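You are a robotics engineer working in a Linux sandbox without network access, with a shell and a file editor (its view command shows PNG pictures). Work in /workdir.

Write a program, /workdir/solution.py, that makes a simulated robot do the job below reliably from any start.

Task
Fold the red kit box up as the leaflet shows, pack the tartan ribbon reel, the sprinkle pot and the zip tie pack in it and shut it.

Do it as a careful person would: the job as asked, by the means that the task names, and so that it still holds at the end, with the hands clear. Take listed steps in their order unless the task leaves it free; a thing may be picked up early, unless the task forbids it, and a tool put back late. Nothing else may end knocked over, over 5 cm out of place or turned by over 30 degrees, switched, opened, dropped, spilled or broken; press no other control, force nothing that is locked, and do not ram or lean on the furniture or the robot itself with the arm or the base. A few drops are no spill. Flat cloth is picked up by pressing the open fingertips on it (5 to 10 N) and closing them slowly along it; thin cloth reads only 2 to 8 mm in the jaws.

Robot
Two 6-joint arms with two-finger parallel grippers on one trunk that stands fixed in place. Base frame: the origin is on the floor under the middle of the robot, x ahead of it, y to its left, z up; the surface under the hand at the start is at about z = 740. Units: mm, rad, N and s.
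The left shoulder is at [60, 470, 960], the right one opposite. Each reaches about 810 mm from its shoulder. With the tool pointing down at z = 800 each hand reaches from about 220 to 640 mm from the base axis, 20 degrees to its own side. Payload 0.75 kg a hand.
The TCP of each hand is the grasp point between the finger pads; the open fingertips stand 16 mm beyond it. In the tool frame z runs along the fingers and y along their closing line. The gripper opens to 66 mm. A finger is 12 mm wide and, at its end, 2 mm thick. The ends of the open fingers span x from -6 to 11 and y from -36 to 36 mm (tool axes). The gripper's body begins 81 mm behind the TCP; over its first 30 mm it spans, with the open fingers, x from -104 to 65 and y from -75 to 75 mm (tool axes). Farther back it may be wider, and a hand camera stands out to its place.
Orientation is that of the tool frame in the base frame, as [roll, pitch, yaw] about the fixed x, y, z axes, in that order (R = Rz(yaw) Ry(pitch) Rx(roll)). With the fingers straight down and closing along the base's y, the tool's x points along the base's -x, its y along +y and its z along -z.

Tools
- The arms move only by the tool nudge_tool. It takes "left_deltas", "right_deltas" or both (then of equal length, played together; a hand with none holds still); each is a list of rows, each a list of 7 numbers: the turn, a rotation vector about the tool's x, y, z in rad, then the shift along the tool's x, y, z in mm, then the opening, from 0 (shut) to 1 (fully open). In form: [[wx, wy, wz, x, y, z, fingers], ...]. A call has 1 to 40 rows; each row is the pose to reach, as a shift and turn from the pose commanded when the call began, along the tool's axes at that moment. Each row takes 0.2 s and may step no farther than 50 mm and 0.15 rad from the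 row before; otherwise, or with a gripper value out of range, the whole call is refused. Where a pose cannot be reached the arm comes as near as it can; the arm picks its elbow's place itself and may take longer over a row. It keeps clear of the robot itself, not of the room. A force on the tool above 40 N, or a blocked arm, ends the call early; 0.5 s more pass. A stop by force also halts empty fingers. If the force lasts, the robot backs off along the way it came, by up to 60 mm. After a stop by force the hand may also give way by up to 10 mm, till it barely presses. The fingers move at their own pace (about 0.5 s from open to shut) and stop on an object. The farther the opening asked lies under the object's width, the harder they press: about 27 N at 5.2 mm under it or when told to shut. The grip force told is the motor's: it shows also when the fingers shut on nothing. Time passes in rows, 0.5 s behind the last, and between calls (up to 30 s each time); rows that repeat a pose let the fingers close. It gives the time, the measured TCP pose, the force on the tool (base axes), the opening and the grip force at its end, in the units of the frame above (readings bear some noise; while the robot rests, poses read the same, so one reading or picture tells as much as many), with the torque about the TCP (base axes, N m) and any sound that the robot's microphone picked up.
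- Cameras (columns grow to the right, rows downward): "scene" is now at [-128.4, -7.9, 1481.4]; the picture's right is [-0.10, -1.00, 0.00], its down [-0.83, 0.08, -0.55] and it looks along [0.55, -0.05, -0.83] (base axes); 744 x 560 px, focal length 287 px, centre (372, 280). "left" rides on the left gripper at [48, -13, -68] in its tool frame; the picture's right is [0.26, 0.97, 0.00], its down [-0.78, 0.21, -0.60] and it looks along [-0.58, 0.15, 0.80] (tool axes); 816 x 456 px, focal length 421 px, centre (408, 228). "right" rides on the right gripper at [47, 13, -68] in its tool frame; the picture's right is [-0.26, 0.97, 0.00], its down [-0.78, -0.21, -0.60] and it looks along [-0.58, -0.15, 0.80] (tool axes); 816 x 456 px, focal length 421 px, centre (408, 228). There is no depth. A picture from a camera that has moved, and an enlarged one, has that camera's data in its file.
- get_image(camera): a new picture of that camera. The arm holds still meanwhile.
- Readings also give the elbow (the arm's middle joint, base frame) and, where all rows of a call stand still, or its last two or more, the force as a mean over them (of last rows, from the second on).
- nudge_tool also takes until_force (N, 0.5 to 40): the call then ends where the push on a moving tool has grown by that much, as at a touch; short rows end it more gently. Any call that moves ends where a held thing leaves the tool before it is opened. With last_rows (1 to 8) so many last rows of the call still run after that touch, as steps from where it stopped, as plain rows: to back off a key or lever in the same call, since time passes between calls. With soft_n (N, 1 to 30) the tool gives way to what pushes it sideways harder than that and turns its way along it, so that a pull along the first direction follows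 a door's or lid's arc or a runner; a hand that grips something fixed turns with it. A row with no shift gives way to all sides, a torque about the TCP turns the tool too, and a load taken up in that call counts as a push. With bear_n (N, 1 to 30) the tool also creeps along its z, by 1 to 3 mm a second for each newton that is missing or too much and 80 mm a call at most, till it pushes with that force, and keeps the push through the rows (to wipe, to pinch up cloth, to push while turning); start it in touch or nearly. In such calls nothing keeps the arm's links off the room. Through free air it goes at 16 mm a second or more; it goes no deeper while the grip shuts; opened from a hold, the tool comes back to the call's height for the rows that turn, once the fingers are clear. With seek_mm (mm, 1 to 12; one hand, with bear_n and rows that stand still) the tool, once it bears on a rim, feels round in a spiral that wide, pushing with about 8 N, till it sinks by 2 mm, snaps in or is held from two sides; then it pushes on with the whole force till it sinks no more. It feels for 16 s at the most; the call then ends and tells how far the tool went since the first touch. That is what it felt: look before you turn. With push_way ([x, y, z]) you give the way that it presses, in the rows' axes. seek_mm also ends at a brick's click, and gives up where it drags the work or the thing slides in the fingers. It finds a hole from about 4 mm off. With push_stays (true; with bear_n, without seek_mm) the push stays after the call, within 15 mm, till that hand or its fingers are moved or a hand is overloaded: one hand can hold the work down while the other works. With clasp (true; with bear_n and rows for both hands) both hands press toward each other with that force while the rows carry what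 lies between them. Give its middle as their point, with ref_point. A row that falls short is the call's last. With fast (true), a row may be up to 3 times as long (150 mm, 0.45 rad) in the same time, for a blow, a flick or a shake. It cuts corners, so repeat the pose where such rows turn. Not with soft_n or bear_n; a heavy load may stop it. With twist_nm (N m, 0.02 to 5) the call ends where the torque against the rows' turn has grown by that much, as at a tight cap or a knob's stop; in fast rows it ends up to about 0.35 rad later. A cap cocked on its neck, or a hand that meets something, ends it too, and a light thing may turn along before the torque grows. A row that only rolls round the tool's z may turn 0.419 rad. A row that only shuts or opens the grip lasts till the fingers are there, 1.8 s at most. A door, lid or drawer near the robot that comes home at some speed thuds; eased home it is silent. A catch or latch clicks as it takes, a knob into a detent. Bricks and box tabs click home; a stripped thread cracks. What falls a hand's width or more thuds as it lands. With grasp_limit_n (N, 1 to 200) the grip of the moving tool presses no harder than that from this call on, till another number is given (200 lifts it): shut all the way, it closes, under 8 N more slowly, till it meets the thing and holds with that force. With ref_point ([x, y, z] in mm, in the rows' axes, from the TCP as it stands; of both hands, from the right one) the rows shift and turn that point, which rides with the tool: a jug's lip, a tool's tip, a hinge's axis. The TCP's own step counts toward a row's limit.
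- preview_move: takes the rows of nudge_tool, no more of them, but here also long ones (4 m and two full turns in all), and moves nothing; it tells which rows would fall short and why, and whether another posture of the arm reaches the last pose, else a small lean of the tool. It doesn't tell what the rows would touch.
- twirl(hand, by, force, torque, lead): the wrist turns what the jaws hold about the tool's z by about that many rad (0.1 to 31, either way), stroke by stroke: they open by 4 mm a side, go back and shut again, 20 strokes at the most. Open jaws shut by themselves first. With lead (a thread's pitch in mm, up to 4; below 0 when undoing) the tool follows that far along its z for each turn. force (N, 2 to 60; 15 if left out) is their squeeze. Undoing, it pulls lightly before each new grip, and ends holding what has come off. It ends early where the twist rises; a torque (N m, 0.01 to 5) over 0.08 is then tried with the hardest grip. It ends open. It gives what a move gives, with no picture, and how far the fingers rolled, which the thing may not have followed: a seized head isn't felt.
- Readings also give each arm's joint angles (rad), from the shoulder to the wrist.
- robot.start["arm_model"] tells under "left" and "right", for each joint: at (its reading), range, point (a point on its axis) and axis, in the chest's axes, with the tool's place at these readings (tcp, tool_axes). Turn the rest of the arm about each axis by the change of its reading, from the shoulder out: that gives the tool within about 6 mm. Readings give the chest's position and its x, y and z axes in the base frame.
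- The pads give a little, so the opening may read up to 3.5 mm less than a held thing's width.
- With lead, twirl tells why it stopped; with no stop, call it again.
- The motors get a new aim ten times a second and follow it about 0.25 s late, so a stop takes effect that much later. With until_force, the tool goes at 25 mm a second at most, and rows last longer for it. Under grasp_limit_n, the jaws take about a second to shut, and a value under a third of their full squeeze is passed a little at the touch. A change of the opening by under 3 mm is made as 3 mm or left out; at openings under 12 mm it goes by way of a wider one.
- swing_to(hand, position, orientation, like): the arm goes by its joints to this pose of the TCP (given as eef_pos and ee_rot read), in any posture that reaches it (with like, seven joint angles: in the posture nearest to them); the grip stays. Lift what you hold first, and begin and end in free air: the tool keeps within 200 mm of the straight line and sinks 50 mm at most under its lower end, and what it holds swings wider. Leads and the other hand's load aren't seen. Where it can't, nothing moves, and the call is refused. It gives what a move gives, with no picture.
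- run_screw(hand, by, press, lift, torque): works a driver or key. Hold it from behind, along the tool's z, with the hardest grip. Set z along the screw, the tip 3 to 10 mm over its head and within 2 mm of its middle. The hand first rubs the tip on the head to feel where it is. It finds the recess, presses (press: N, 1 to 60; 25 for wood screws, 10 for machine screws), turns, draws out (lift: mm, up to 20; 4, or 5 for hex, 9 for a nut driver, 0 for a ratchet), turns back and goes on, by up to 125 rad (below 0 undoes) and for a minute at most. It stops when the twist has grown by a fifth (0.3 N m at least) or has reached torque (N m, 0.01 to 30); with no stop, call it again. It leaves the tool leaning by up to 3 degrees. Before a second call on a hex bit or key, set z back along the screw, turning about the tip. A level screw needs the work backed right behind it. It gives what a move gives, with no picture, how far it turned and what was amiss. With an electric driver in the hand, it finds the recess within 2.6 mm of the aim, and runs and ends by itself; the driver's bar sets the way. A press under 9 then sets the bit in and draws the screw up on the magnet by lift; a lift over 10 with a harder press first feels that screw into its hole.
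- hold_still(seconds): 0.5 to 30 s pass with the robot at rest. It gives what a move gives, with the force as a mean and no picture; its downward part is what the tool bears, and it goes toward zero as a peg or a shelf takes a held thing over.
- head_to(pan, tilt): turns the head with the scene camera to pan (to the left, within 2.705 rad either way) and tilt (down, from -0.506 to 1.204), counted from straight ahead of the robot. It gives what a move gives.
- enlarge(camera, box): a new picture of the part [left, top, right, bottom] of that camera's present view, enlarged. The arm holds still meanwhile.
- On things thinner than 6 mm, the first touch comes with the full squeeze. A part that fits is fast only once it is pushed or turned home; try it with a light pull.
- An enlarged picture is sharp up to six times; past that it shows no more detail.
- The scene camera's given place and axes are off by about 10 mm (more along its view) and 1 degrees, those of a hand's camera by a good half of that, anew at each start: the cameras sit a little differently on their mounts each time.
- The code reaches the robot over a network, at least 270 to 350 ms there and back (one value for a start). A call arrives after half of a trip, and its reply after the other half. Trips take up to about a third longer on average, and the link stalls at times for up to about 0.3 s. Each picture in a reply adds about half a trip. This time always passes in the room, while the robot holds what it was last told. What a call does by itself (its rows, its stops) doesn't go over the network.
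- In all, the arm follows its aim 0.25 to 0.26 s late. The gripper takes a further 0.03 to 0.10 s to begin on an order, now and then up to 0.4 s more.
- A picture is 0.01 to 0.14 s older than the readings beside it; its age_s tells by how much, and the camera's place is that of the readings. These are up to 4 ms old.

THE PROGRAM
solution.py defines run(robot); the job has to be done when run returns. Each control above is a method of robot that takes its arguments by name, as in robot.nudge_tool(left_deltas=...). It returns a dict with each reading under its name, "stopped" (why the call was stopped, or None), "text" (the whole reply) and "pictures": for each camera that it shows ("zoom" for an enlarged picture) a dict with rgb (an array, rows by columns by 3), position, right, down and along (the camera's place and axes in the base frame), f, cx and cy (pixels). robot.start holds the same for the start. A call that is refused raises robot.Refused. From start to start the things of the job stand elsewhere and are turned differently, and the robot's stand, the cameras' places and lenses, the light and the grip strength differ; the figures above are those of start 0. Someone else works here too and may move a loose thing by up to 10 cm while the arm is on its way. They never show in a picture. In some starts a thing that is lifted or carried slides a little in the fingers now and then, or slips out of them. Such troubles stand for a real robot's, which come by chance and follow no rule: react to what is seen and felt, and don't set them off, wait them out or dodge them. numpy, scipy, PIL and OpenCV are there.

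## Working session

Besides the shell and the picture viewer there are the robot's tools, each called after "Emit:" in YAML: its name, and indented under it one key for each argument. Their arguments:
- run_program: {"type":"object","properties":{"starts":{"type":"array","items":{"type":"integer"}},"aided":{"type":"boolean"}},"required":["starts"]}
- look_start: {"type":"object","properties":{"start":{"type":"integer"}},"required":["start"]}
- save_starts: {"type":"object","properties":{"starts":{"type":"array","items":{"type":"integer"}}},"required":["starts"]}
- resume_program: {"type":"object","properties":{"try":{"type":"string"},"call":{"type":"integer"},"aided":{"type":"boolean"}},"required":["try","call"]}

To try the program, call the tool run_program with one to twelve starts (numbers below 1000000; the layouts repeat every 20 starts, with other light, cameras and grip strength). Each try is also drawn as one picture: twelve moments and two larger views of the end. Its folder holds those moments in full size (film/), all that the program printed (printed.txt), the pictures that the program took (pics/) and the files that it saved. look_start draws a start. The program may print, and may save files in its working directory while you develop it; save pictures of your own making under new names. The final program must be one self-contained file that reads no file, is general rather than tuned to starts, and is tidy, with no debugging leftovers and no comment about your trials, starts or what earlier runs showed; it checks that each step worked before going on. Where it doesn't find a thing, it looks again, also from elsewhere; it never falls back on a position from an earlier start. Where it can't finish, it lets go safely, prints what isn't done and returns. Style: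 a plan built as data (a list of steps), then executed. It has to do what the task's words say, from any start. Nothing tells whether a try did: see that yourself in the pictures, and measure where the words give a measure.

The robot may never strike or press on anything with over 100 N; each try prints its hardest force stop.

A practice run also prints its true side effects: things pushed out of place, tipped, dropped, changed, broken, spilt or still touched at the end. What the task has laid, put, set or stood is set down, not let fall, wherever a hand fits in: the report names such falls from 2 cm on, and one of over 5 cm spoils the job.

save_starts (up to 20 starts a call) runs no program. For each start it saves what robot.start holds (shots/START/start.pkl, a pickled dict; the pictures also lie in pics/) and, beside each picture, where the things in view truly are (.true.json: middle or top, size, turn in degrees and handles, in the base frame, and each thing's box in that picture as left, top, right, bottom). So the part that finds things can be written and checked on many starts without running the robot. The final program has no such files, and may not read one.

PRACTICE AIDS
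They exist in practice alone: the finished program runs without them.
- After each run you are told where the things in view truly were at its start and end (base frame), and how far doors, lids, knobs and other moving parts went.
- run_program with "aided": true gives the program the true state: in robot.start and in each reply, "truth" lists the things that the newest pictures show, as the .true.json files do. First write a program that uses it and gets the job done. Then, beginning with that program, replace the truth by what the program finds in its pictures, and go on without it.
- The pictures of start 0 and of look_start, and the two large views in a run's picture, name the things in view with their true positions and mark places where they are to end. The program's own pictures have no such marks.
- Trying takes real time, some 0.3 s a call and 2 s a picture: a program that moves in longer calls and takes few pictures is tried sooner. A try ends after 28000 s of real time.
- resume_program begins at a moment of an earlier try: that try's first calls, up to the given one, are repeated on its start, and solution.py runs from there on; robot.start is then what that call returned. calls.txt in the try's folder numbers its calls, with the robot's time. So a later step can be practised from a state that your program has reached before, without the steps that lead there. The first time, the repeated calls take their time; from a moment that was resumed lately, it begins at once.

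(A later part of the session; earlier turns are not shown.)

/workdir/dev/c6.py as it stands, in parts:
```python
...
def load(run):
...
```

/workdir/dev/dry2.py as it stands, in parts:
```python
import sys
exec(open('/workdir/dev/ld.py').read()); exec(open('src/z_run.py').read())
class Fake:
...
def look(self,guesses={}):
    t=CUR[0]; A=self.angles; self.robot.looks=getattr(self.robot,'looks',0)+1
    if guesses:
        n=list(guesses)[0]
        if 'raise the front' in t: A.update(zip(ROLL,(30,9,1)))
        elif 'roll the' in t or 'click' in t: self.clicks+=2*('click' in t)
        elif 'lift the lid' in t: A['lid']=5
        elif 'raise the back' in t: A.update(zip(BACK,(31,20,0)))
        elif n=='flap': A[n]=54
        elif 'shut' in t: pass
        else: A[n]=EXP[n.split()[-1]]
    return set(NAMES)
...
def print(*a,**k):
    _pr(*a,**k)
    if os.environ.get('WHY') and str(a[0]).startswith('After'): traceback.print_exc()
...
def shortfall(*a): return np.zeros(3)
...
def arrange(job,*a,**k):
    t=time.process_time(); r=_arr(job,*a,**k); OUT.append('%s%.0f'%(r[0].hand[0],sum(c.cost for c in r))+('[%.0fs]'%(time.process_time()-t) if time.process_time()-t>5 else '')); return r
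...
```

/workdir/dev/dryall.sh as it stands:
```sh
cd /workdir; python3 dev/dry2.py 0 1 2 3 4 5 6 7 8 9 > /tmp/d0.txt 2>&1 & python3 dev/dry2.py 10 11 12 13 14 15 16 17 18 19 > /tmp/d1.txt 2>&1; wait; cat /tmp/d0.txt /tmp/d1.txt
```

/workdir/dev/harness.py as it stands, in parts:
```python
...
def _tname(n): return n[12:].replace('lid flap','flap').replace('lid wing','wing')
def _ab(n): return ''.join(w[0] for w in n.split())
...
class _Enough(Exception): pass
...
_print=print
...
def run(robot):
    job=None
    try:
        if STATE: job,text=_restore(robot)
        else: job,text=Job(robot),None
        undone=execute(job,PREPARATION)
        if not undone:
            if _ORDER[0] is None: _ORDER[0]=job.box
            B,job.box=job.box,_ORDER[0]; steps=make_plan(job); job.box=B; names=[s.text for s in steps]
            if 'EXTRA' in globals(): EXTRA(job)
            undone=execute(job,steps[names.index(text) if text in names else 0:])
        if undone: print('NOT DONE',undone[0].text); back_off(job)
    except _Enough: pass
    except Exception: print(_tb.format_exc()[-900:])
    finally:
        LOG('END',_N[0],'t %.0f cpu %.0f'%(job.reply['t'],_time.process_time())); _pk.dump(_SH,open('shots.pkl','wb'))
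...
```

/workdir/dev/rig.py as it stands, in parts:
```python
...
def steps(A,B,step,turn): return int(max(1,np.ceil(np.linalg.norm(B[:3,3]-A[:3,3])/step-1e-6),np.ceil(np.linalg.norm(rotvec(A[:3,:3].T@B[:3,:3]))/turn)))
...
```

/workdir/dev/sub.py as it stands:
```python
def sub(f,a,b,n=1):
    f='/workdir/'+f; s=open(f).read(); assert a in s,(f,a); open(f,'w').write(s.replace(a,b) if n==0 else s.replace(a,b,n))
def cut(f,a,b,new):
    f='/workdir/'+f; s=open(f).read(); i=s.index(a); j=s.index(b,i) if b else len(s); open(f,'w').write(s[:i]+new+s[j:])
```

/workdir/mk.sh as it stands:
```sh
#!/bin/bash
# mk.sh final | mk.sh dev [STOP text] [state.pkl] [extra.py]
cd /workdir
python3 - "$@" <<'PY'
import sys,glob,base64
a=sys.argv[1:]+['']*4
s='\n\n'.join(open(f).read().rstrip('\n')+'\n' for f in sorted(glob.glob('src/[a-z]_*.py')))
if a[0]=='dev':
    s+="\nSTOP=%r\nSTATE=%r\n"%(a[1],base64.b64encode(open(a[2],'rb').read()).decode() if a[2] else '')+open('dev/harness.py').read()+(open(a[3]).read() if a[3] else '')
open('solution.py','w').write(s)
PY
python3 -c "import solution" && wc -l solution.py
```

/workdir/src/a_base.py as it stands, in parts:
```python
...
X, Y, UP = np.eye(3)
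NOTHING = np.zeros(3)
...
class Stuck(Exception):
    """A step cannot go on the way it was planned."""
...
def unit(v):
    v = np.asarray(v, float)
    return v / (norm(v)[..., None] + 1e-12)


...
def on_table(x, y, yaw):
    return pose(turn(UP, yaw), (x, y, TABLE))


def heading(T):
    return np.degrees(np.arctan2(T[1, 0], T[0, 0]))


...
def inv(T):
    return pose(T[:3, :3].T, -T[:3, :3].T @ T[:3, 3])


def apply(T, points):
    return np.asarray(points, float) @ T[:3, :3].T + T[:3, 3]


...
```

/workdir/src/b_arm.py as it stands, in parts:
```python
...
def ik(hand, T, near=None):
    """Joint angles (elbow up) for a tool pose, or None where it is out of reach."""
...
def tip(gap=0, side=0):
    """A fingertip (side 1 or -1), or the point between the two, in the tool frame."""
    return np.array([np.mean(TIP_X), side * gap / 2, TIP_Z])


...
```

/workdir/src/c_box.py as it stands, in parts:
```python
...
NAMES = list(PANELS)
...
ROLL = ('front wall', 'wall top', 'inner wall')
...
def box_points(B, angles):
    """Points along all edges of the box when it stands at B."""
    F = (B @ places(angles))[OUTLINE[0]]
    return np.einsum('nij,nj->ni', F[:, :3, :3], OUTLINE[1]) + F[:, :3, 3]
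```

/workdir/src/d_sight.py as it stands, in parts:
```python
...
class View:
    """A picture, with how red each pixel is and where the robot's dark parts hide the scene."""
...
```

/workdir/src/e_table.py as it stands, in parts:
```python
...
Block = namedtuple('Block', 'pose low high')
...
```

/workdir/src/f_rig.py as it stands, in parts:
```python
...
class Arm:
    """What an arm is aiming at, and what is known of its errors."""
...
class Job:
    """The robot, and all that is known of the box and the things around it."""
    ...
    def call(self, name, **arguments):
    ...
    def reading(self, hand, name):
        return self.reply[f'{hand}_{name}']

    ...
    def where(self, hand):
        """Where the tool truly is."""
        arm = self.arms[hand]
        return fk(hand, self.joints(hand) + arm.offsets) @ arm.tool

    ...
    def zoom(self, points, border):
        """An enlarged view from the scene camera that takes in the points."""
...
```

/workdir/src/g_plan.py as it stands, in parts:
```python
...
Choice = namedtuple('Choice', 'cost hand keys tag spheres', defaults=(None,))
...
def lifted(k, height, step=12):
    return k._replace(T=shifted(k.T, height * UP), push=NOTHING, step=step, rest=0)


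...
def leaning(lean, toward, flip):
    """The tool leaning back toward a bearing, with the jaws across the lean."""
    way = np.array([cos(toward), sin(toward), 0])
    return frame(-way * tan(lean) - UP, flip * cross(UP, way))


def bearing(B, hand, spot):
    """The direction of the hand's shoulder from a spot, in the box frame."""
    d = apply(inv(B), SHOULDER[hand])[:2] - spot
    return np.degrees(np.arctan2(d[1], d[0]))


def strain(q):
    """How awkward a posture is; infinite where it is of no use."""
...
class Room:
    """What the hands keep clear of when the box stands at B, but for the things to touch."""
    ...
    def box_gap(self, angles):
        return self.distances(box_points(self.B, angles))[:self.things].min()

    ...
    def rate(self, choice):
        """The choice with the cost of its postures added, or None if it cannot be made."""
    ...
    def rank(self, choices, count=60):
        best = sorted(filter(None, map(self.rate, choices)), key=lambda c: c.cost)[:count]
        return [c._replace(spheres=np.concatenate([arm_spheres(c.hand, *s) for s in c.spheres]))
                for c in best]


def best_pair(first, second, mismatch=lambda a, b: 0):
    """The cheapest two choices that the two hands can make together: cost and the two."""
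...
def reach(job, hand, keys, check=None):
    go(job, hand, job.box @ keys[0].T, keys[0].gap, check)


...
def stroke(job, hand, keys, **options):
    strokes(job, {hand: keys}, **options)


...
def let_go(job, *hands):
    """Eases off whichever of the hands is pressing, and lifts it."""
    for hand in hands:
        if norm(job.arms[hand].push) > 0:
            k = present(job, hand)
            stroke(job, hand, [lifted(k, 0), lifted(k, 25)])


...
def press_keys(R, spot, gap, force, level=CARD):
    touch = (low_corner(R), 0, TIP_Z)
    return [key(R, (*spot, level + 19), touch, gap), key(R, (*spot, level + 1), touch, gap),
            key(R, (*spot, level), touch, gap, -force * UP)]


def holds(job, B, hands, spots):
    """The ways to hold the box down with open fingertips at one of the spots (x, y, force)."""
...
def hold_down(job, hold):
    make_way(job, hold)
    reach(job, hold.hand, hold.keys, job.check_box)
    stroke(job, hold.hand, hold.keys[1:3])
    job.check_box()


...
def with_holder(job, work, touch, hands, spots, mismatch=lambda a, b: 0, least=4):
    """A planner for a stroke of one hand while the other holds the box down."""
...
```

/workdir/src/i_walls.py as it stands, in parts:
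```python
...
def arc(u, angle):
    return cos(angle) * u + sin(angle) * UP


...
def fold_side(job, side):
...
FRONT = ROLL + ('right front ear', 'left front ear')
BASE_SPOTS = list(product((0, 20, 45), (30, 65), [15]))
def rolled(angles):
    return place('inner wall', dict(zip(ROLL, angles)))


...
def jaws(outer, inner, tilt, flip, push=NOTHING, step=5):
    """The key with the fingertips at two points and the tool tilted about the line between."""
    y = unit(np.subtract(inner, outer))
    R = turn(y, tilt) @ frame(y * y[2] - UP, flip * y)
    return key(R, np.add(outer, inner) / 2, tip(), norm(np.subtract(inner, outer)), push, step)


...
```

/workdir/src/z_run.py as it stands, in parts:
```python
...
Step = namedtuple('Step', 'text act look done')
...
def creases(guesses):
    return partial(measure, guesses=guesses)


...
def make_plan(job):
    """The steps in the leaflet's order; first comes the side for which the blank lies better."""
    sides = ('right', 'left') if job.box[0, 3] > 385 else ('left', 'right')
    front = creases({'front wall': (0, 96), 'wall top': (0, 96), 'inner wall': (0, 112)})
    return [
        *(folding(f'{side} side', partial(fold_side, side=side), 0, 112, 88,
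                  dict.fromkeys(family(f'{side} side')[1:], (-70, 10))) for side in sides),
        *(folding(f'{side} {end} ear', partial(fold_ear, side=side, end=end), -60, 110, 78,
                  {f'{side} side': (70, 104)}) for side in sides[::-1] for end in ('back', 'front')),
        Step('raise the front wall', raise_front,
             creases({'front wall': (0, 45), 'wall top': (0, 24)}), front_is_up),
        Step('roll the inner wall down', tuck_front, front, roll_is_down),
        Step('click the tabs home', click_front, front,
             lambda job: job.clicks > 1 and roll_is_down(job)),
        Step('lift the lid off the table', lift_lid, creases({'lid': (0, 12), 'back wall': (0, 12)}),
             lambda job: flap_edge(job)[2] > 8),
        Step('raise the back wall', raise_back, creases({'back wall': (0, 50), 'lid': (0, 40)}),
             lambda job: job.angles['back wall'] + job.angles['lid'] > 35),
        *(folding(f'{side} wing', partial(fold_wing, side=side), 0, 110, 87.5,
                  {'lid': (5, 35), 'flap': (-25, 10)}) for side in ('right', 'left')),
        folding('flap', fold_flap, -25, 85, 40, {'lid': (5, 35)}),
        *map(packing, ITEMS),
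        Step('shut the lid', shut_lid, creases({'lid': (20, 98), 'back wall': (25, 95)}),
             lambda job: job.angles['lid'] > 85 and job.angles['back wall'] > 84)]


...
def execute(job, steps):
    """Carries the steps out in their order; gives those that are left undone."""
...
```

```bash
cd /workdir && for r in 069_start5 069_start14 069_start0; do echo == $r; awk '/ROLL THE INNER WALL DOWN try 0/{on=1} /LIFT THE|try 1/{if(on&&n++>=0)exit} on' runs/$r/detail.txt | grep -v '^  look' | sed -E 's/\| r0 at.*//' | cut -c1-150 | tail -22; done; grep -A14 'ROLL THE INNER WALL DOWN try 0' runs/069_start0/detail.txt | head -0
```

```text
== 069_start5
223 nudg t608 | r6 at -2 30 28 short -0 0 0 push 0 0 0 F 2 2 -6 gap 0 grip 25.8
  plan 223 l 2.1 0 r 1.2 (20,65) cpu 1.0
224 nudg t610 | r7 at 15 62 55 short 1 1 0 push 0 0 0 F -7 -10 -4 gap 60 grip 0.1
226 nudg t612 | r2 at 14 64 21 short 1 -1 2 push 0 0 0 F -2 -0 4 gap 60 grip 0.0
227 nudg t615 | r7 at 17 64 3 short -1 -1 1 push 0 0 -15 F -2 -4 21 gap 60 grip 0.4
229 nudg t619 | l14 at -1 -205 82 short 1 -0 -2 push 0 0 0 F 7 -6 0 gap 0 grip 23.8 
230 nudg t628 | l40 at 0 -96 57 short -0 -2 -53 push 0 0 0 F 8 -11 5 gap 54 grip 0.4 
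231 nudg t635 | l30 at 3 -98 5 short -3 -1 -1 push 0 0 0 F -9 18 -5 gap 9 grip 32.3 
232 nudg t638 | l10 at 2 -98 5 short -2 -1 -2 push 0 0 0 F -4 8 -6 gap 9 grip 7.2 
233 nudg t641 | l10 at 2 -98 5 short -2 -1 -2 push 0 0 0 F -3 8 -6 gap 10 grip 4.0 
234 nudg t644 | l10 at 2 -98 6 short -2 -1 -2 push 0 0 0 F -3 7 -6 gap 10 grip 3.9 
235 nudg t647 | l10 at 2 -98 6 short -2 -1 -2 push 0 0 0 F -2 7 -7 gap 10 grip 4.2 
236 nudg t649 | l3 at 2 -98 6 short -2 -0 -3 push 0 0 0 F -7 11 -4 gap 30 grip 0.0 
237 nudg t651 | l6 at -1 -98 73 short 1 -0 -2 push 0 0 0 F -1 0 -5 gap 30 grip 0.1 
239 nudg t656 | l17 at 27 -572 243 short -1 -1 1 push 0 0 0 F -11 -1 4 gap 30 grip 0.0 
CLICK THE TABS HOME try 0 call 240 t 656
  plan 240 l 0.3 None r 0.2 (20,65) cpu 0.1
241 nudg t664 | l29 at 2 -98 74 short -2 -0 -1 push 0 0 0 F 8 -15 0 gap 0 grip 22.5 
   # 242 ['heard: click, click']
242 nudg t667 | l10 at 2 -98 54 short -2 -0 0 push 0 0 -18 F -4 6 22 gap 0 grip 22.5 
243 nudg t670 | l6 at 3 -98 79 short -3 -1 0 push 0 0 0 F 2 -2 -6 gap 0 grip 22.4 
245 nudg t677 | l29 at 23 -572 245 short 1 -1 -1 push 0 0 0 F -10 0 1 gap 0 grip 22.4 
== 069_start14
ROLL THE INNER WALL DOWN try 0 call 178 t 516
  plan 178 l 2.0 0 r 0.8 (20,65) cpu 0.1
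179 nudg t519 | r6 at 15 64 29 short 1 -2 -0 push 0 0 0 F 1 3 -6 gap 60 grip 0.0
180 nudg t526 | r32 at 15 63 86 short 1 -0 -1 push 0 0 0 F -7 -7 -4 gap 60 grip 0.1
182 nudg t528 | r3 at 16 64 24 short -1 -2 -1 push 0 0 0 F -1 -2 4 gap 60 grip 0.1
183 nudg t531 | r7 at 17 65 3 short -1 -3 1 push 0 0 -15 F -2 -4 25 gap 60 grip 0.1
185 nudg t538 | l30 at -1 -206 79 short 1 1 0 push 0 0 0 F -1 1 4 gap 0 grip 24.6 
186 nudg t547 | l40 at -1 -95 58 short 1 -4 -55 push 0 0 0 F 6 -8 6 gap 54 grip 0.6 
187 nudg t554 | l30 at 3 -97 4 short -3 -1 -1 push 0 0 0 F -2 6 -6 gap 8 grip 33.1 
188 nudg t557 | l10 at 3 -97 5 short -3 -1 -1 push 0 0 0 F -4 10 -6 gap 9 grip 7.5 
189 nudg t560 | l10 at 2 -97 5 short -2 -1 -2 push 0 0 0 F -5 9 -7 gap 9 grip 3.8 
190 nudg t562 | l10 at 2 -98 5 short -2 -1 -2 push 0 0 0 F -3 7 -6 gap 9 grip 4.3 
191 nudg t565 | l10 at 2 -98 6 short -2 -1 -2 push 0 0 0 F -3 7 -6 gap 9 grip 4.2 
192 nudg t567 | l3 at 0 -99 6 short -0 0 -2 push 0 0 0 F -5 9 -3 gap 31 grip 0.0 
193 nudg t569 | l6 at -0 -99 71 short 0 0 0 push 0 0 0 F 0 0 -6 gap 31 grip 0.0 
195 nudg t574 | l17 at 40 -568 245 short 1 -1 -1 push 0 0 0 F -8 1 1 gap 31 grip 0.1 
CLICK THE TABS HOME try 0 call 196 t 574
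  plan 196 l 0.2 None r 0.2 (20,65) cpu 0.2
197 nudg t582 | l29 at 0 -97 73 short -0 -2 -0 push 0 0 0 F 8 -13 1 gap 0 grip 25.5 
198 nudg t585 | l10 at 2 -99 53 short -2 1 1 push 0 0 -18 F -7 11 24 gap 0 grip 25.4 
199 nudg t587 | l6 at 1 -97 78 short -1 -1 1 push 0 0 0 F 0 1 -6 gap 0 grip 26.1 
== 069_start0
281 nudg t752 | r7 at 17 64 2 short -1 -1 2 push 0 0 -15 F 0 -3 21 gap 60 grip 0.1
283 nudg t755 | l8 at -1 -205 80 short 1 -0 0 push 0 0 0 F -2 1 5 gap 0 grip 20.2 
284 nudg t764 | l40 at -1 -96 58 short 1 -3 -54 push 0 0 0 F 7 -10 6 gap 54 grip 0.2 
285 nudg t771 | l30 at 7 -92 3 short -7 -7 0 push 0 0 0 F -1 10 -10 gap 26 grip 23.9 
286 nudg t774 | l10 at 7 -92 5 short -7 -6 -1 push 0 0 0 F 4 2 -10 gap 26 grip 6.5 
287 nudg t777 | l10 at 7 -93 4 short -7 -6 -0 push 0 0 0 F -10 22 -8 gap 27 grip 3.8 
288 nudg t780 | l10 at 7 -93 4 short -7 -6 -0 push 0 0 0 F -8 19 -9 gap 27 grip 3.3 
289 nudg t782 | l10 at 7 -93 4 short -7 -6 -0 push 0 0 0 F -7 17 -10 gap 27 grip 3.4 
290 nudg t784 | l3 at 7 -93 6 short -7 -6 -3 push 0 0 0 F 6 -0 -8 gap 31 grip 4.0 
   # 291 ['stopped in row 6 (left hand): the arm was blocked (hand on something outside); the commanded pose is now the measured one']
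291 nudg t786 | l6 at 15 -101 26 short -15 2 46 push 0 0 0 F 4 -4 1 gap 30 grip 2.6 
  !! 291 Trying to roll the inner wall down: a move ended early (stopped in row 6 (left hand): the arm was blocked (hand on something outside); the co
292 nudg t789 | l8 at 13 -100 60 short -0 5 10 push 0 0 0 F -6 7 -18 gap 31 grip 4.9 
   # 293 ['stopped in row 6 (left hand): the held thing left the tool; the commanded pose is now the measured one']
293 nudg t792 | r11 at 13 38 46 short 13 20 18 push 0 0 0 F 1 2 0 gap 60 grip 0.6
294 nudg t794 | r6 at 24 55 71 short 2 3 -7 push 0 0 0 F -6 -7 -5 gap 60 grip 0.0
295 nudg t798 | l17 at 57 -560 246 short -0 3 -1 push 0 0 0 F -9 0 2 gap 29 grip 1.7
296 swin t799 | l0 at 56 -558 245 short -0 0 -1 push 0 0 0 F -9 -0 2 gap 29 grip 1.2
297 nudg t808 | r40 at -4 437 224 short 40 45 21 push 0 0 0 F -9 -0 0 gap 60 grip 0.1
298 nudg t811 | r8 at 36 482 245 short -1 1 -1 push 0 0 0 F -9 2 0 gap 60 grip 0.1
299 swin t812 
  !! 315 After trying to roll the inner wall down: the box cannot be made out.
```

View /workdir/runs/069_start0/film.png

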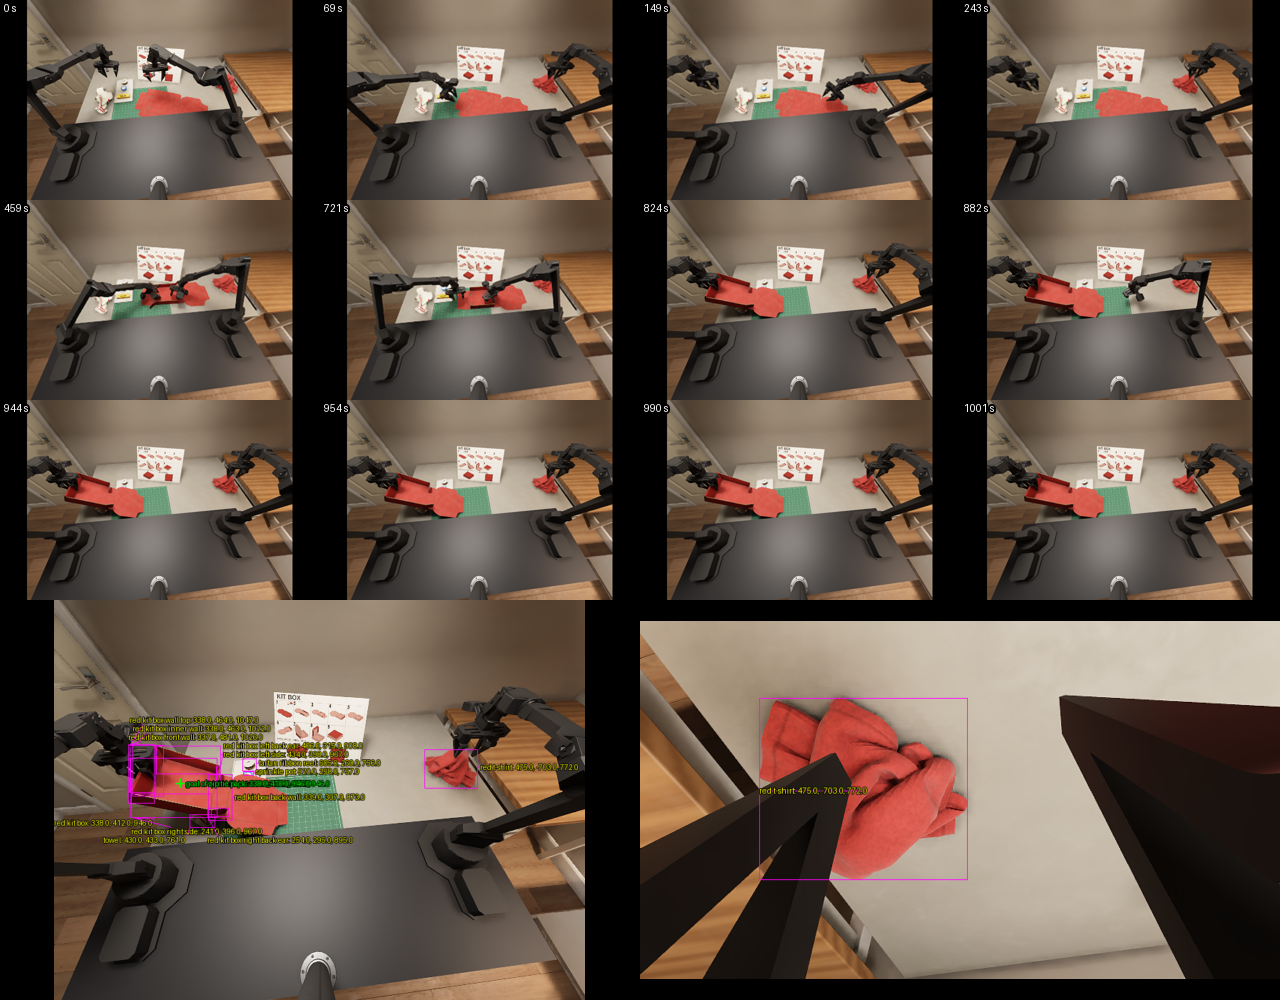

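```bash
cd /workdir && cat > dev/x_tuck.py <<'E'
def peek(job,tag,names=FRONT+('right side','left side')):
    job.zoom(box_points(job.box,job.angles),8); got={_tname(t['name']) for t in _TR['raw']}
    if not set(ROLL)<=got:
        job.call('get_image',camera='right'); got|={_tname(t['name']) for t in _TR['raw']}
    if not set(ROLL)<=got:
        job.call('get_image',camera='left'); got|={_tname(t['name']) for t in _TR['raw']}
    p=apply(inv(job.box)@job.where('left'),tip()); s=shortfall(job,'left')
    _print(tag,' '.join('%s%s%.0f'%(_ab(n),'=' if n in got else '?',_TR['A'][n]) for n in names),'| tip %.0f %.0f short %.0f %.0f gap %.1f grip %.1f clicks %d'%(p[1],p[2],s[1],s[2],job.reading('left','opening'),job.reading('left','grasp_force'),job.clicks))
def tuck_keys(x, tilt, flip, sprung):
    def astride(inner, lean, gap, push=NOTHING, step=6):
        return jaws(inner - gap * arc(Y, lean), inner, tilt, flip, push, step)
    stages = [((25, 30, 0), 30, 38, 30, 2), ((45, 38, 0), 32, 45, 54, 2),
              ((65, 42, 2), 36, 45, 54, 2), ((83, 46, 4), 36, 45, 54, 2),
              ((87, 56, 8), 26, 38, 42, 4), ((88, 72, 10), 17, 30, 33, 8), ((88, 90, 14), 14, 22, 30, 12),
              ((87, 88, 28), 24, 14, 38, 7), ((86, 84, 48), 32, 5, 38, 6)]
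    if sprung:
        keys, stages = [astride(np.array([x, -104, z]), 40, 62) for z in (120, 78)], stages[3:]
    else:
        keys = [astride(np.array([x, *p]), 24, 0.5, step=9) for p in ((-205, 80), (-200, 34))]
    for angles, down, lean, gap, force in stages:
        F = rolled(angles)
        keys.append(astride(apply(F, (x, -159.5 - down, 0)), lean, gap, force * unit(F[:3, 2] - UP)))
    for y, z, slope, force in ((-68, 22, 3, 6), (-68, 12, 3, 6), (-68, 3, 3, 5),
                               (-80, 3, 2, 1), (-92, 3, 1, 0)):
        keys.append(jaws((x, -105, z + slope), (x, y, z), tilt, flip, -force * UP, 4))
    return keys + [keys[-1]._replace(gap=0, rest=5)]
def EXTRA(job):
    sprung = sum(job.angles[name] for name in ROLL) > 100
    work = [Choice((x / 20) ** 2 + (tilt / 12) ** 2, 'left', tuck_keys(x, tilt, flip, sprung), x)
            for x, tilt, flip in product((0, 20), (0, 12, -12, 22, -22), (1, -1))]
    work, hold = arrange(job, (360, -90), with_holder(job, work, FRONT, ['right'], BASE_SPOTS))
    hold_down(job, hold)
    reach(job, 'left', work.keys)
    stroke(job, 'left', work.keys[1:-11])
    peek(job,'up')
    for i,k in enumerate(work.keys[-11:]):
        stroke(job,'left',[k]); peek(job,i)
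    pinch = work.keys[-1]
    for squeeze in (5,3):
        stroke(job, 'left', [pinch._replace(rest=9)], grasp_limit_n=squeeze); peek(job,'sq')
    stroke(job, 'left', [pinch._replace(gap=50, rest=2)]); peek(job,'open')
    raise _Enough()
E
./mk.sh dev "" runs/069_start0/state_276.pkl dev/x_tuck.py
```

```text
2257 solution.py
```

Emit:
resume_program:
  try: "069_start0"
  call: 276
  aided: true

```text
start 0: the program ran to its end; ended at 796 s after 37 calls; force stops 0; side effects: kit box is still touched; picture: runs/070_start0/film.png
truly, at the start (base frame, mm): red kit box middle [321.0, -69.0, 741.0], turned 160.0 degrees; tartan ribbon reel middle [605.0, 260.0, 756.0], turned 91.0 degrees; red kit box inside top [321.0, -70.0, 743.0], turned 160.0 degrees; sprinkle pot middle [520.0, 258.0, 757.0], turned 91.0 degrees; zip tie pack middle [435.0, 256.0, 754.0], turned 91.0 degrees; trims tray middle [515.0, 258.0, 746.0], turned 91.0 degrees; towel middle [430.0, 433.0, 761.0], its own corners [[564.0, 448.0, 742.0], [491.0, 495.0, 741.0], [295.0, 369.0, 763.0], [420.0, 448.0, 783.0]], 21% lying open; red kit box front wall middle [364.0, 51.0, 741.0], turned to -0.0 degrees (shut 90.0, open 0.0); red kit box left side middle [436.0, -110.0, 741.0], turned to 0.0 degrees (shut 90.0, open 0.0); red kit box wall top middle [374.0, 78.0, 741.0], turned to -0.0 degrees (shut 90.0, open 0.0); red kit box left front ear middle [479.0, 11.0, 741.0], turned to -0.0 degrees (shut 90.0, open 0.0); red kit box inner wall middle [383.0, 105.0, 741.0], turned to 0.0 degrees (shut 90.0, open 0.0); red kit box right side middle [206.0, -28.0, 741.0], turned to 0.0 degrees (shut 90.0, open 0.0); red kit box right front ear middle [249.0, 92.0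, 741.0], turned to -0.0 degrees (shut 90.0, open 0.0); red kit box back wall middle [279.0, -189.0, 741.0], turned to -0.0 degrees (shut 90.0, open 0.0); red kit box left back ear middle [394.0, -229.0, 741.0], turned to 0.0 degrees (shut 90.0, open 0.0)
truly, at the end (base frame, mm): red kit box middle [382.0, -79.0, 741.0], turned 178.0 degrees; tartan ribbon reel middle [605.0, 260.0, 756.0], turned 91.0 degrees; red kit box inside top [382.0, -81.0, 743.0], turned 178.0 degrees; sprinkle pot middle [520.0, 258.0, 757.0], turned 91.0 degrees; zip tie pack middle [435.0, 256.0, 754.0], turned 91.0 degrees; red kit box inner wall middle [385.0, 15.0, 769.0], turned to 102.5 degrees (shut 90.0, open 0.0); red kit box front wall middle [385.0, 22.0, 767.0], turned to 89.6 degrees (shut 90.0, open 0.0); red kit box wall top middle [385.0, 19.0, 793.0], turned to 76.5 degrees (shut 90.0, open 0.0); red kit box right back ear middle [312.0, -179.0, 766.0], turned to 83.9 degrees (shut 90.0, open 0.0); red kit box back wall middle [379.0, -207.0, 741.0], turned to 0.0 degrees (shut 90.0, open 0.0); red kit box right side middle [286.0, -77.0, 767.0], turned to 91.5 degrees (shut 90.0, open 0.0); red kit box left side middle [478.0, -82.0, 767.0], turned to 91.5 degrees (shut 90.0, open 0.0); red kit box lid middle [375.0, -329.0, 741.0], turned to -0.0 degrees (shut 90.0, open 0.0); red kit box right lid wing middle [263.0, -329.0, 742.0], turned to 0.0 degrees (shut 90.0, open 0.0); red kit box left lid wing middle [487.0, -335.0, 742.0], turned to 0.1 degrees (shut 90.0, open 0.0); trims tray middle [515.0, 258.0, 746.0], turned 91.0 degrees
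truly, parts that move: red kit box front wall turns from 90 (shut) to 0 (open) degrees: -0 at the start, -0 to 90.5 on the way, 89.6 at the end; red kit box left side turns from 90 (shut) to 0 (open) degrees: 0 at the start, 0 to 160.7 on the way, 91.5 at the end; red kit box wall top turns from 90 (shut) to 0 (open) degrees: -0 at the start, -0.1 to 97.9 on the way, 76.5 at the end; red kit box left front ear turns from 90 (shut) to 0 (open) degrees: -0 at the start, -78 to 110.9 on the way, 89.6 at the end; red kit box inner wall turns from 90 (shut) to 0 (open) degrees: 0 at the start, -1.5 to 109.7 on the way, 102.5 at the end; red kit box right side turns from 90 (shut) to 0 (open) degrees: 0 at the start, 0 to 159.4 on the way, 91.5 at the end; red kit box right front ear turns from 90 (shut) to 0 (open) degrees: -0 at the start, -73.9 to 126.5 on the way, 89.6 at the end; red kit box back wall turns from 90 (shut) to 0 (open) degrees: -0 at the start, -0.1 to 0.3 on the way, 0 at the end
up fw=90 wt=23 iw=10 rfe=90 lfe=91 rs=89 ls=88 | tip -104 62 short 5 3 gap 53.0 grip 0.1 clicks 0
0 fw=90 wt=43 iw=12 rfe=90 lfe=91 rs=89 ls=88 | tip -94 58 short 1 -1 gap 42.0 grip 1.0 clicks 0
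1 fw=88 wt=69 iw=11 rfe=90 lfe=91 rs=89 ls=88 | tip -95 52 short -0 -1 gap 33.8 grip 3.0 clicks 0
2 fw=82 wt=94 iw=11 rfe=89 lfe=90 rs=90 ls=90 | tip -99 44 short 3 1 gap 31.6 grip 2.0 clicks 0
3 fw=89 wt=97 iw=14 rfe=94 lfe=94 rs=91 ls=92 | tip -96 40 short 2 -0 gap 38.4 grip 0.1 clicks 0
4 fw=89 wt=96 iw=25 rfe=93 lfe=93 rs=92 ls=92 | tip -91 38 short -0 -5 gap 38.4 grip 0.2 clicks 0
5 fw=89 wt=98 iw=42 rfe=90 lfe=91 rs=92 ls=92 | tip -86 21 short -0 2 gap 38.6 grip 0.5 clicks 0
6 fw=89 wt=98 iw=50 rfe=90 lfe=90 rs=92 ls=92 | tip -87 7 short 0 6 gap 36.4 grip 1.4 clicks 0
7 fw=88 wt=97 iw=50 rfe=90 lfe=90 rs=92 ls=92 | tip -86 3 short -0 1 gap 36.2 grip 0.2 clicks 0
8 fw=89 wt=96 iw=63 rfe=90 lfe=90 rs=92 ls=92 | tip -91 3 short -2 1 gap 26.8 grip 8.6 clicks 0
9 fw=89 wt=71 iw=102 rfe=90 lfe=90 rs=92 ls=92 | tip -95 4 short -4 -0 gap 17.8 grip 10.1 clicks 0
10 fw=90 wt=70 iw=110 rfe=90 lfe=90 rs=92 ls=92 | tip -98 4 short -0 -1 gap 8.6 grip 26.8 clicks 0
sq fw=90 wt=71 iw=109 rfe=90 lfe=90 rs=92 ls=92 | tip -99 5 short 0 -2 gap 9.4 grip 6.0 clicks 0
sq fw=90 wt=74 iw=106 rfe=90 lfe=90 rs=92 ls=92 | tip -99 5 short 0 -2 gap 9.8 grip 3.7 clicks 0
open fw=90 wt=76 iw=103 rfe=90 lfe=90 rs=92 ls=92 | tip -99 8 short 0 -5 gap 49.6 grip 0.0 clicks 0
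```

```bash
cd /workdir && python3 - <<'E'
exec(open('dev/sub.py').read())
cut('src/i_walls.py','def tuck_keys(',None,'''def tuck_keys(x, tilt, flip, sprung):
    """One finger stands the front wall up; the other rolls the inner wall over and down.

    It first presses close behind the wall top, so that this crease is bent before the next.
    """
    def astride(inner, lean, gap, push=NOTHING, step=6):
        return jaws(inner - gap * arc(Y, lean), inner, tilt, flip, push, step)

    stages = [((25, 30, 0), 30, 38, 30, 2), ((45, 38, 0), 32, 45, 54, 2),
              ((65, 42, 2), 36, 45, 54, 2), ((83, 46, 4), 36, 45, 54, 2),
              ((87, 56, 8), 26, 38, 42, 4), ((88, 72, 10), 17, 30, 33, 8),
              ((88, 90, 14), 14, 22, 30, 12), ((87, 90, 28), 24, 14, 38, 7),
              ((86, 88, 44), 32, 5, 38, 6)]
    if sprung:
        keys, stages = [astride(np.array([x, -104, z]), 40, 62) for z in (120, 78)], stages[3:]
    else:
        keys = [astride(np.array([x, *p]), 24, 0.5, step=9) for p in ((-205, 80), (-200, 34))]
    for angles, down, lean, gap, force in stages:
        F = rolled(angles)
        keys.append(astride(apply(F, (x, -159.5 - down, 0)), lean, gap, force * unit(F[:3, 2] - UP)))
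    for y, z, force in ((-68, 22, 4), (-68, 3, 2), (-80, 3, 0), (-92, 3, 0)):
        keys.append(jaws((x, -105, z + 2), (x, y, z), tilt, flip, -force * UP, 4))
    return keys + [keys[-1]._replace(gap=0, rest=5)]


def roll_is_down(job):
    return job.angles['front wall'] > 82 and job.angles['wall top'] > 60


def roll_down(job, keys):
    """Rolls the inner wall down, pinches it home and eases off so that its tabs can sink."""
    reach(job, 'left', keys)
    stroke(job, 'left', keys[1:])
    pinch = keys[-1]
    for squeeze in (5, 3, 2):
        stroke(job, 'left', [pinch._replace(rest=9)], grasp_limit_n=squeeze)
    stroke(job, 'left', [pinch._replace(gap=60, rest=4)])
    stroke(job, 'left', [lifted(pinch._replace(gap=60), 72)], grasp_limit_n=200)
    job.angles.update(zip(ROLL, (90, 82, 98)))
    job.look()


def click_home(job, hold):
    """Presses on the wall top, harder and harder, until the tabs have clicked."""
    work = [Choice((lean / 10) ** 2 + (x / 40) ** 2, 'left',
                   press_keys(leaning(lean, -90, flip), (x, -96.5), 30, 14, 54), None)
            for x, lean, flip in product((0, 30), (0, 12, 24), (1, -1))]
    work = best_pair(Room(job, job.box, FRONT).rank(work), [hold])[1]
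    if work is None:
        raise Stuck('the hand finds no posture for pressing the tabs')
    reach(job, 'left', work.keys)
    stroke(job, 'left', work.keys[1:2])
    before = job.clicks
    for force in (14, 20, 26):
        if job.clicks < before + 2:
            stroke(job, 'left', [work.keys[2]._replace(push=-force * UP, rest=3)])
    let_go(job, 'left')


def tuck_front(job):
    sprung = sum(job.angles[name] for name in ROLL) > 100
    work = [Choice((x / 20) ** 2 + (tilt / 12) ** 2, 'left', tuck_keys(x, tilt, flip, sprung), x)
            for x, tilt, flip in product((0, 20), (0, 12, -12, 22, -22), (1, -1))]
    work, hold = arrange(job, (360, -90), with_holder(job, work, FRONT, ['right'], BASE_SPOTS))
    hold_down(job, hold)
    if not roll_is_down(job):
        roll_down(job, work.keys)
    click_home(job, hold)
''')
cut('src/z_run.py',"        Step('roll the inner wall down'","        Step('lift the lid","""        Step('tuck the inner wall in', tuck_front,
             creases({'front wall': (0, 96), 'wall top': (0, 96), 'inner wall': (0, 112)}),
             lambda job: job.clicks > 1 and roll_is_down(job)),
""")
sub('src/z_run.py',"    front = creases({'front wall': (0, 96), 'wall top': (0, 96), 'inner wall': (0, 112)})\n","")
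sub('dev/dry2.py',"elif 'roll the' in t or 'click' in t: self.clicks+=2*('click' in t)","elif 'tuck' in t: self.clicks+=2")
sub('dev/harness.py',"            undone=execute(job,steps[names.index(text)","            text={'roll the inner wall down':'tuck the inner wall in','click the tabs home':'tuck the inner wall in'}.get(text,text)\n            undone=execute(job,steps[names.index(text)")
E
cat > dev/st.py <<'E'
# exec this, then job=state('069_start19',59)
import sys; sys.argv=sys.argv[:1]
exec(open('/workdir/dev/dry2.py').read().split("def look(")[0])
def _fancy(v):
    if isinstance(v,tuple) and len(v)==4 and isinstance(v[0],str): return Block(*v[1:])
    if isinstance(v,dict): return {k:_fancy(x) for k,x in v.items()}
    return v
xyh=lambda B:'%.0f,%.0f,%.0f'%(B[0,3],B[1,3],heading(B)%360)
def state(run,n):
    st=pickle.load(open(f'/workdir/runs/{run}/state_{n}.pkl','rb')); job=Job.__new__(Job); arms=st.pop('arms'); sc=st.pop('scene')
    job.__dict__.update({k:_fancy(v) for k,v in st.items()}); job.arms={}
    for h,d in arms.items(): job.arms[h]=Arm.__new__(Arm); job.arms[h].__dict__.update(d)
    job.scene=View.__new__(View); job.scene.__dict__.update(sc); job.robot=Fake(job.reply); job.robot.cmd={h:a.command for h,a in job.arms.items()}
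    job.look=lambda guesses={}:set(NAMES)
    return job
E
cat > /tmp/t2.py <<'E'
exec(open('/workdir/dev/st.py').read())
job=state('069_start19',59)
for k,b in {**job.things,**job.items}.items():
    r=Room(job,job.box,[n for n in {**job.things,**job.items} if n!=k]); print(k,xyh(b.pose),np.round(b.low),np.round(b.high),'gap %.0f'%r.box_gap(job.angles))
def sl(job,goal,ch): print('slide',xyh(goal),[(c.hand,c.tag) for c in ch]); raise SystemExit
slide=sl
_s=sliders
def sliders(job,goal): r=_s(job,goal); print('sliders',xyh(goal),len(r)); return r
try: fold_side(job,'right')
except Stuck as e: print(e)
E
python3 /tmp/t2.py
```

```text
platform 0,0,0 [-400 -700  765] [176 700 833] gap 117
0 0,0,0 [ 485. -880.  740.] [ 675. -765.  800.] gap 86
leaflet 617,-279,0 [   0 -210  -70] [297 210   0] gap 31
tray 461,72,2 [-140  -80    0] [140  80  12] gap 66
sprinkle pot 456,73,0 [-25 -25   0] [25 25 26] gap 127
zip tie pack 541,78,93 [-55 -18   0] [55 18 20] gap 104
sliders 370,-234,190 0
the hands find no postures for it
```

```bash
cd /workdir && cat > /tmp/t2.py <<'E'
exec(open('/workdir/dev/st.py').read())
job=state('069_start19',59)
_wh=with_holder
def with_holder(job,work,touch,hands,spots,mm,least):
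    for B in [on_table(x,y,a) for a in (178.8,190) for y in (-234,-246) for x in (340,355,370,385,400)]:
        R=Room(job,B,touch,least).rank(work); H=holds(job,B,['left'],spots); H2=holds(job,B,['left'],[(0,-80,21)]); H3=holds(job,B,['left'],[(-45,-125,21)])
        print(xyh(B),'clear %.0f'%Room(job,B).box_gap(job.angles),'work',[('%.1f'%c.cost,c.tag[0]) for c in R[:1]],'hold',[['%.1f'%c.cost for c in h[:1]] for h in (H,H2,H3)],'pair',['%.1f'%best_pair(R,h,mm)[0] for h in (H,H2,H3)])
    raise SystemExit
try: fold_side(job,'right')
except SystemExit: pass
goal=on_table(370,-234,190)
for spot in product((-55,0,55),(-130,-180)):
    print(spot,[['%.1f'%strain(ik('left',B@press_keys(leaning(l,bearing(job.box,'left',spot),f),spot,0,11)[2].T)) for l in (35,45,55) for f in (1,)] for B in (job.box,goal)])
E
python3 /tmp/t2.py
```

```text
340,-234,179 clear 14 work [] hold [['4.1'], ['2.4'], ['1.4']] pair ['inf', 'inf', 'inf']
355,-234,179 clear 13 work [] hold [[], ['2.7'], ['1.8']] pair ['inf', 'inf', 'inf']
370,-234,179 clear 10 work [] hold [[], ['3.2'], ['2.3']] pair ['inf', 'inf', 'inf']
385,-234,179 clear 9 work [('3.0', -80)] hold [[], ['4.1'], ['2.6']] pair ['inf', '29.3', '12.1']
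400,-234,179 clear 10 work [('0.0', -80)] hold [[], [], ['3.2']] pair ['inf', 'inf', '9.0']
340,-246,179 clear 26 work [] hold [[], ['3.0'], ['2.0']] pair ['inf', 'inf', 'inf']
355,-246,179 clear 24 work [] hold [[], ['4.0'], ['2.4']] pair ['inf', 'inf', 'inf']
370,-246,179 clear 22 work [] hold [[], ['4.2'], ['2.8']] pair ['inf', 'inf', 'inf']
385,-246,179 clear 21 work [('3.0', -80)] hold [[], [], ['4.0']] pair ['inf', 'inf', '15.5']
400,-246,179 clear 22 work [('0.0', -80)] hold [[], [], ['4.2']] pair ['inf', 'inf', '12.3']
340,-234,190 clear 4 work [] hold [['2.7'], ['2.2'], ['0.9']] pair ['inf', 'inf', 'inf']
355,-234,190 clear 5 work [] hold [['3.2'], ['2.4'], ['1.1']] pair ['inf', 'inf', 'inf']
370,-234,190 clear 5 work [('6.5', 80)] hold [['4.1'], ['2.8'], ['1.3']] pair ['48.0', '46.7', '77.2']
385,-234,190 clear 6 work [('1.5', 80)] hold [[], ['3.3'], ['1.6']] pair ['inf', '14.0', '25.4']
400,-234,190 clear 6 work [('0.4', 0)] hold [[], ['4.1'], ['2.1']] pair ['inf', '22.1', '8.8']
340,-246,190 clear 16 work [] hold [['4.0'], ['2.7'], ['1.2']] pair ['inf', 'inf', 'inf']
355,-246,190 clear 17 work [] hold [['4.2'], ['3.1'], ['1.4']] pair ['inf', 'inf', 'inf']
370,-246,190 clear 17 work [('6.7', 80)] hold [[], ['4.0'], ['1.7']] pair ['inf', '48.1', '77.9']
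385,-246,190 clear 18 work [('1.7', 80)] hold [[], ['4.3'], ['2.3']] pair ['inf', '23.4', '26.3']
400,-246,190 clear 18 work [('0.6', 0)] hold [[], [], ['2.6']] pair ['inf', 'inf', '9.3']
(-55, -130) [['inf', 'inf', 'inf'], ['0.6', '2.2', '5.8']]
(-55, -180) [['inf', 'inf', 'inf'], ['0.9', 'inf', '6.7']]
(0, -130) [['inf', 'inf', 'inf'], ['0.4', '2.5', '5.8']]
(0, -180) [['inf', 'inf', 'inf'], ['1.3', '4.2', '6.6']]
(55, -130) [['inf', 'inf', 'inf'], ['0.5', '2.7', '5.7']]
(55, -180) [['inf', 'inf', 'inf'], ['1.4', '4.3', '6.4']]
```

```bash
cd /workdir && cat > /tmp/t2.py <<'E'
exec(open('/workdir/dev/st.py').read())
job=state('069_start19',59); np.set_printoptions(precision=2,suppress=True)
print(xyh(job.box)); spot=(55,-180)
for l in (20,28,35,45):
  for f in (1,-1):
    T=job.box@press_keys(leaning(l,bearing(job.box,'left',spot),f),spot,0,11)[2].T
    print(l,f,T[:3,3],ik('left',T))
E
python3 /tmp/t2.py
```

```text
438,-289,179
20 1 [ 385.72 -105.38  758.63] [ 1.06  1.19  0.61 -0.    0.99 -3.14]
20 -1 [ 387.67 -108.83  760.07] [ 1.06  1.22  0.54 -0.    1.03  0.  ]
28 1 [ 384.66 -103.5   758.11] [1.06 1.06 0.93 0.   0.67 3.14]
28 -1 [ 386.49 -106.75  760.09] [ 1.06  1.07  0.9   0.    0.69 -0.  ]
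35 1 [ 383.77 -101.93  757.41] [ 1.06  0.99  1.11 -0.    0.43 -3.14]
35 -1 [ 385.47 -104.94  759.83] [ 1.06  1.    1.09 -0.    0.44  0.  ]
45 1 [382.59 -99.84 756.04] [ 1.06  0.95  1.29 -0.    0.11 -3.14]
45 -1 [ 384.06 -102.44  759.02] [ 1.06  0.95  1.28 -0.    0.12  0.  ]
```

```bash
cd /workdir && cat > /tmp/t2.py <<'E'
exec(open('/workdir/dev/st.py').read())
job=state('069_start19',59); np.set_printoptions(precision=2,suppress=True)
goal=on_table(370,-234,190); room,arr=Room(job,job.box),Room(job,goal)
for hand,ys in (('left',(-130,-180)),('right',(65,130,230))):
  for spot in product((0,55),ys):
    o=[]
    for lean,swing,flip in product((6,20,28,35,45),(-45,-20,0,20,45),(1,-1)):
        c=Choice(0,hand,press_keys(leaning(lean,bearing(job.box,hand,spot)+swing,flip),spot,0,11),spot)
        o.append((bool(room.rate(c)),bool(arr.rate(c)),lean,swing,flip))
    print(hand,spot,sum(a[0] for a in o),sum(a[1] for a in o),[a[2:] for a in o if a[0] and a[1]][:5])
E
python3 /tmp/t2.py
```

```text
left (0, -130) 0 22 []
left (0, -180) 2 35 [(45, 20, -1)]
left (55, -130) 1 16 []
left (55, -180) 13 22 [(28, -20, -1), (28, 0, -1)]
right (0, 65) 35 31 [(6, -45, 1), (6, -45, -1), (6, -20, 1), (6, -20, -1), (6, 0, -1)]
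right (0, 130) 31 31 [(6, -45, 1), (6, -45, -1), (6, -20, 1), (6, -20, -1), (6, 0, -1)]
right (0, 230) 31 31 [(6, -45, 1), (6, -45, -1), (6, -20, 1), (6, -20, -1), (6, 0, -1)]
right (55, 65) 31 24 [(6, -45, 1), (6, -45, -1), (6, -20, 1), (6, -20, -1), (6, 0, -1)]
right (55, 130) 31 26 [(6, -45, 1), (6, -45, -1), (6, -20, 1), (6, -20, -1), (6, 0, -1)]
right (55, 230) 31 28 [(6, -45, 1), (6, -45, -1), (6, -20, 1), (6, -20, -1), (6, 0, -1)]
```

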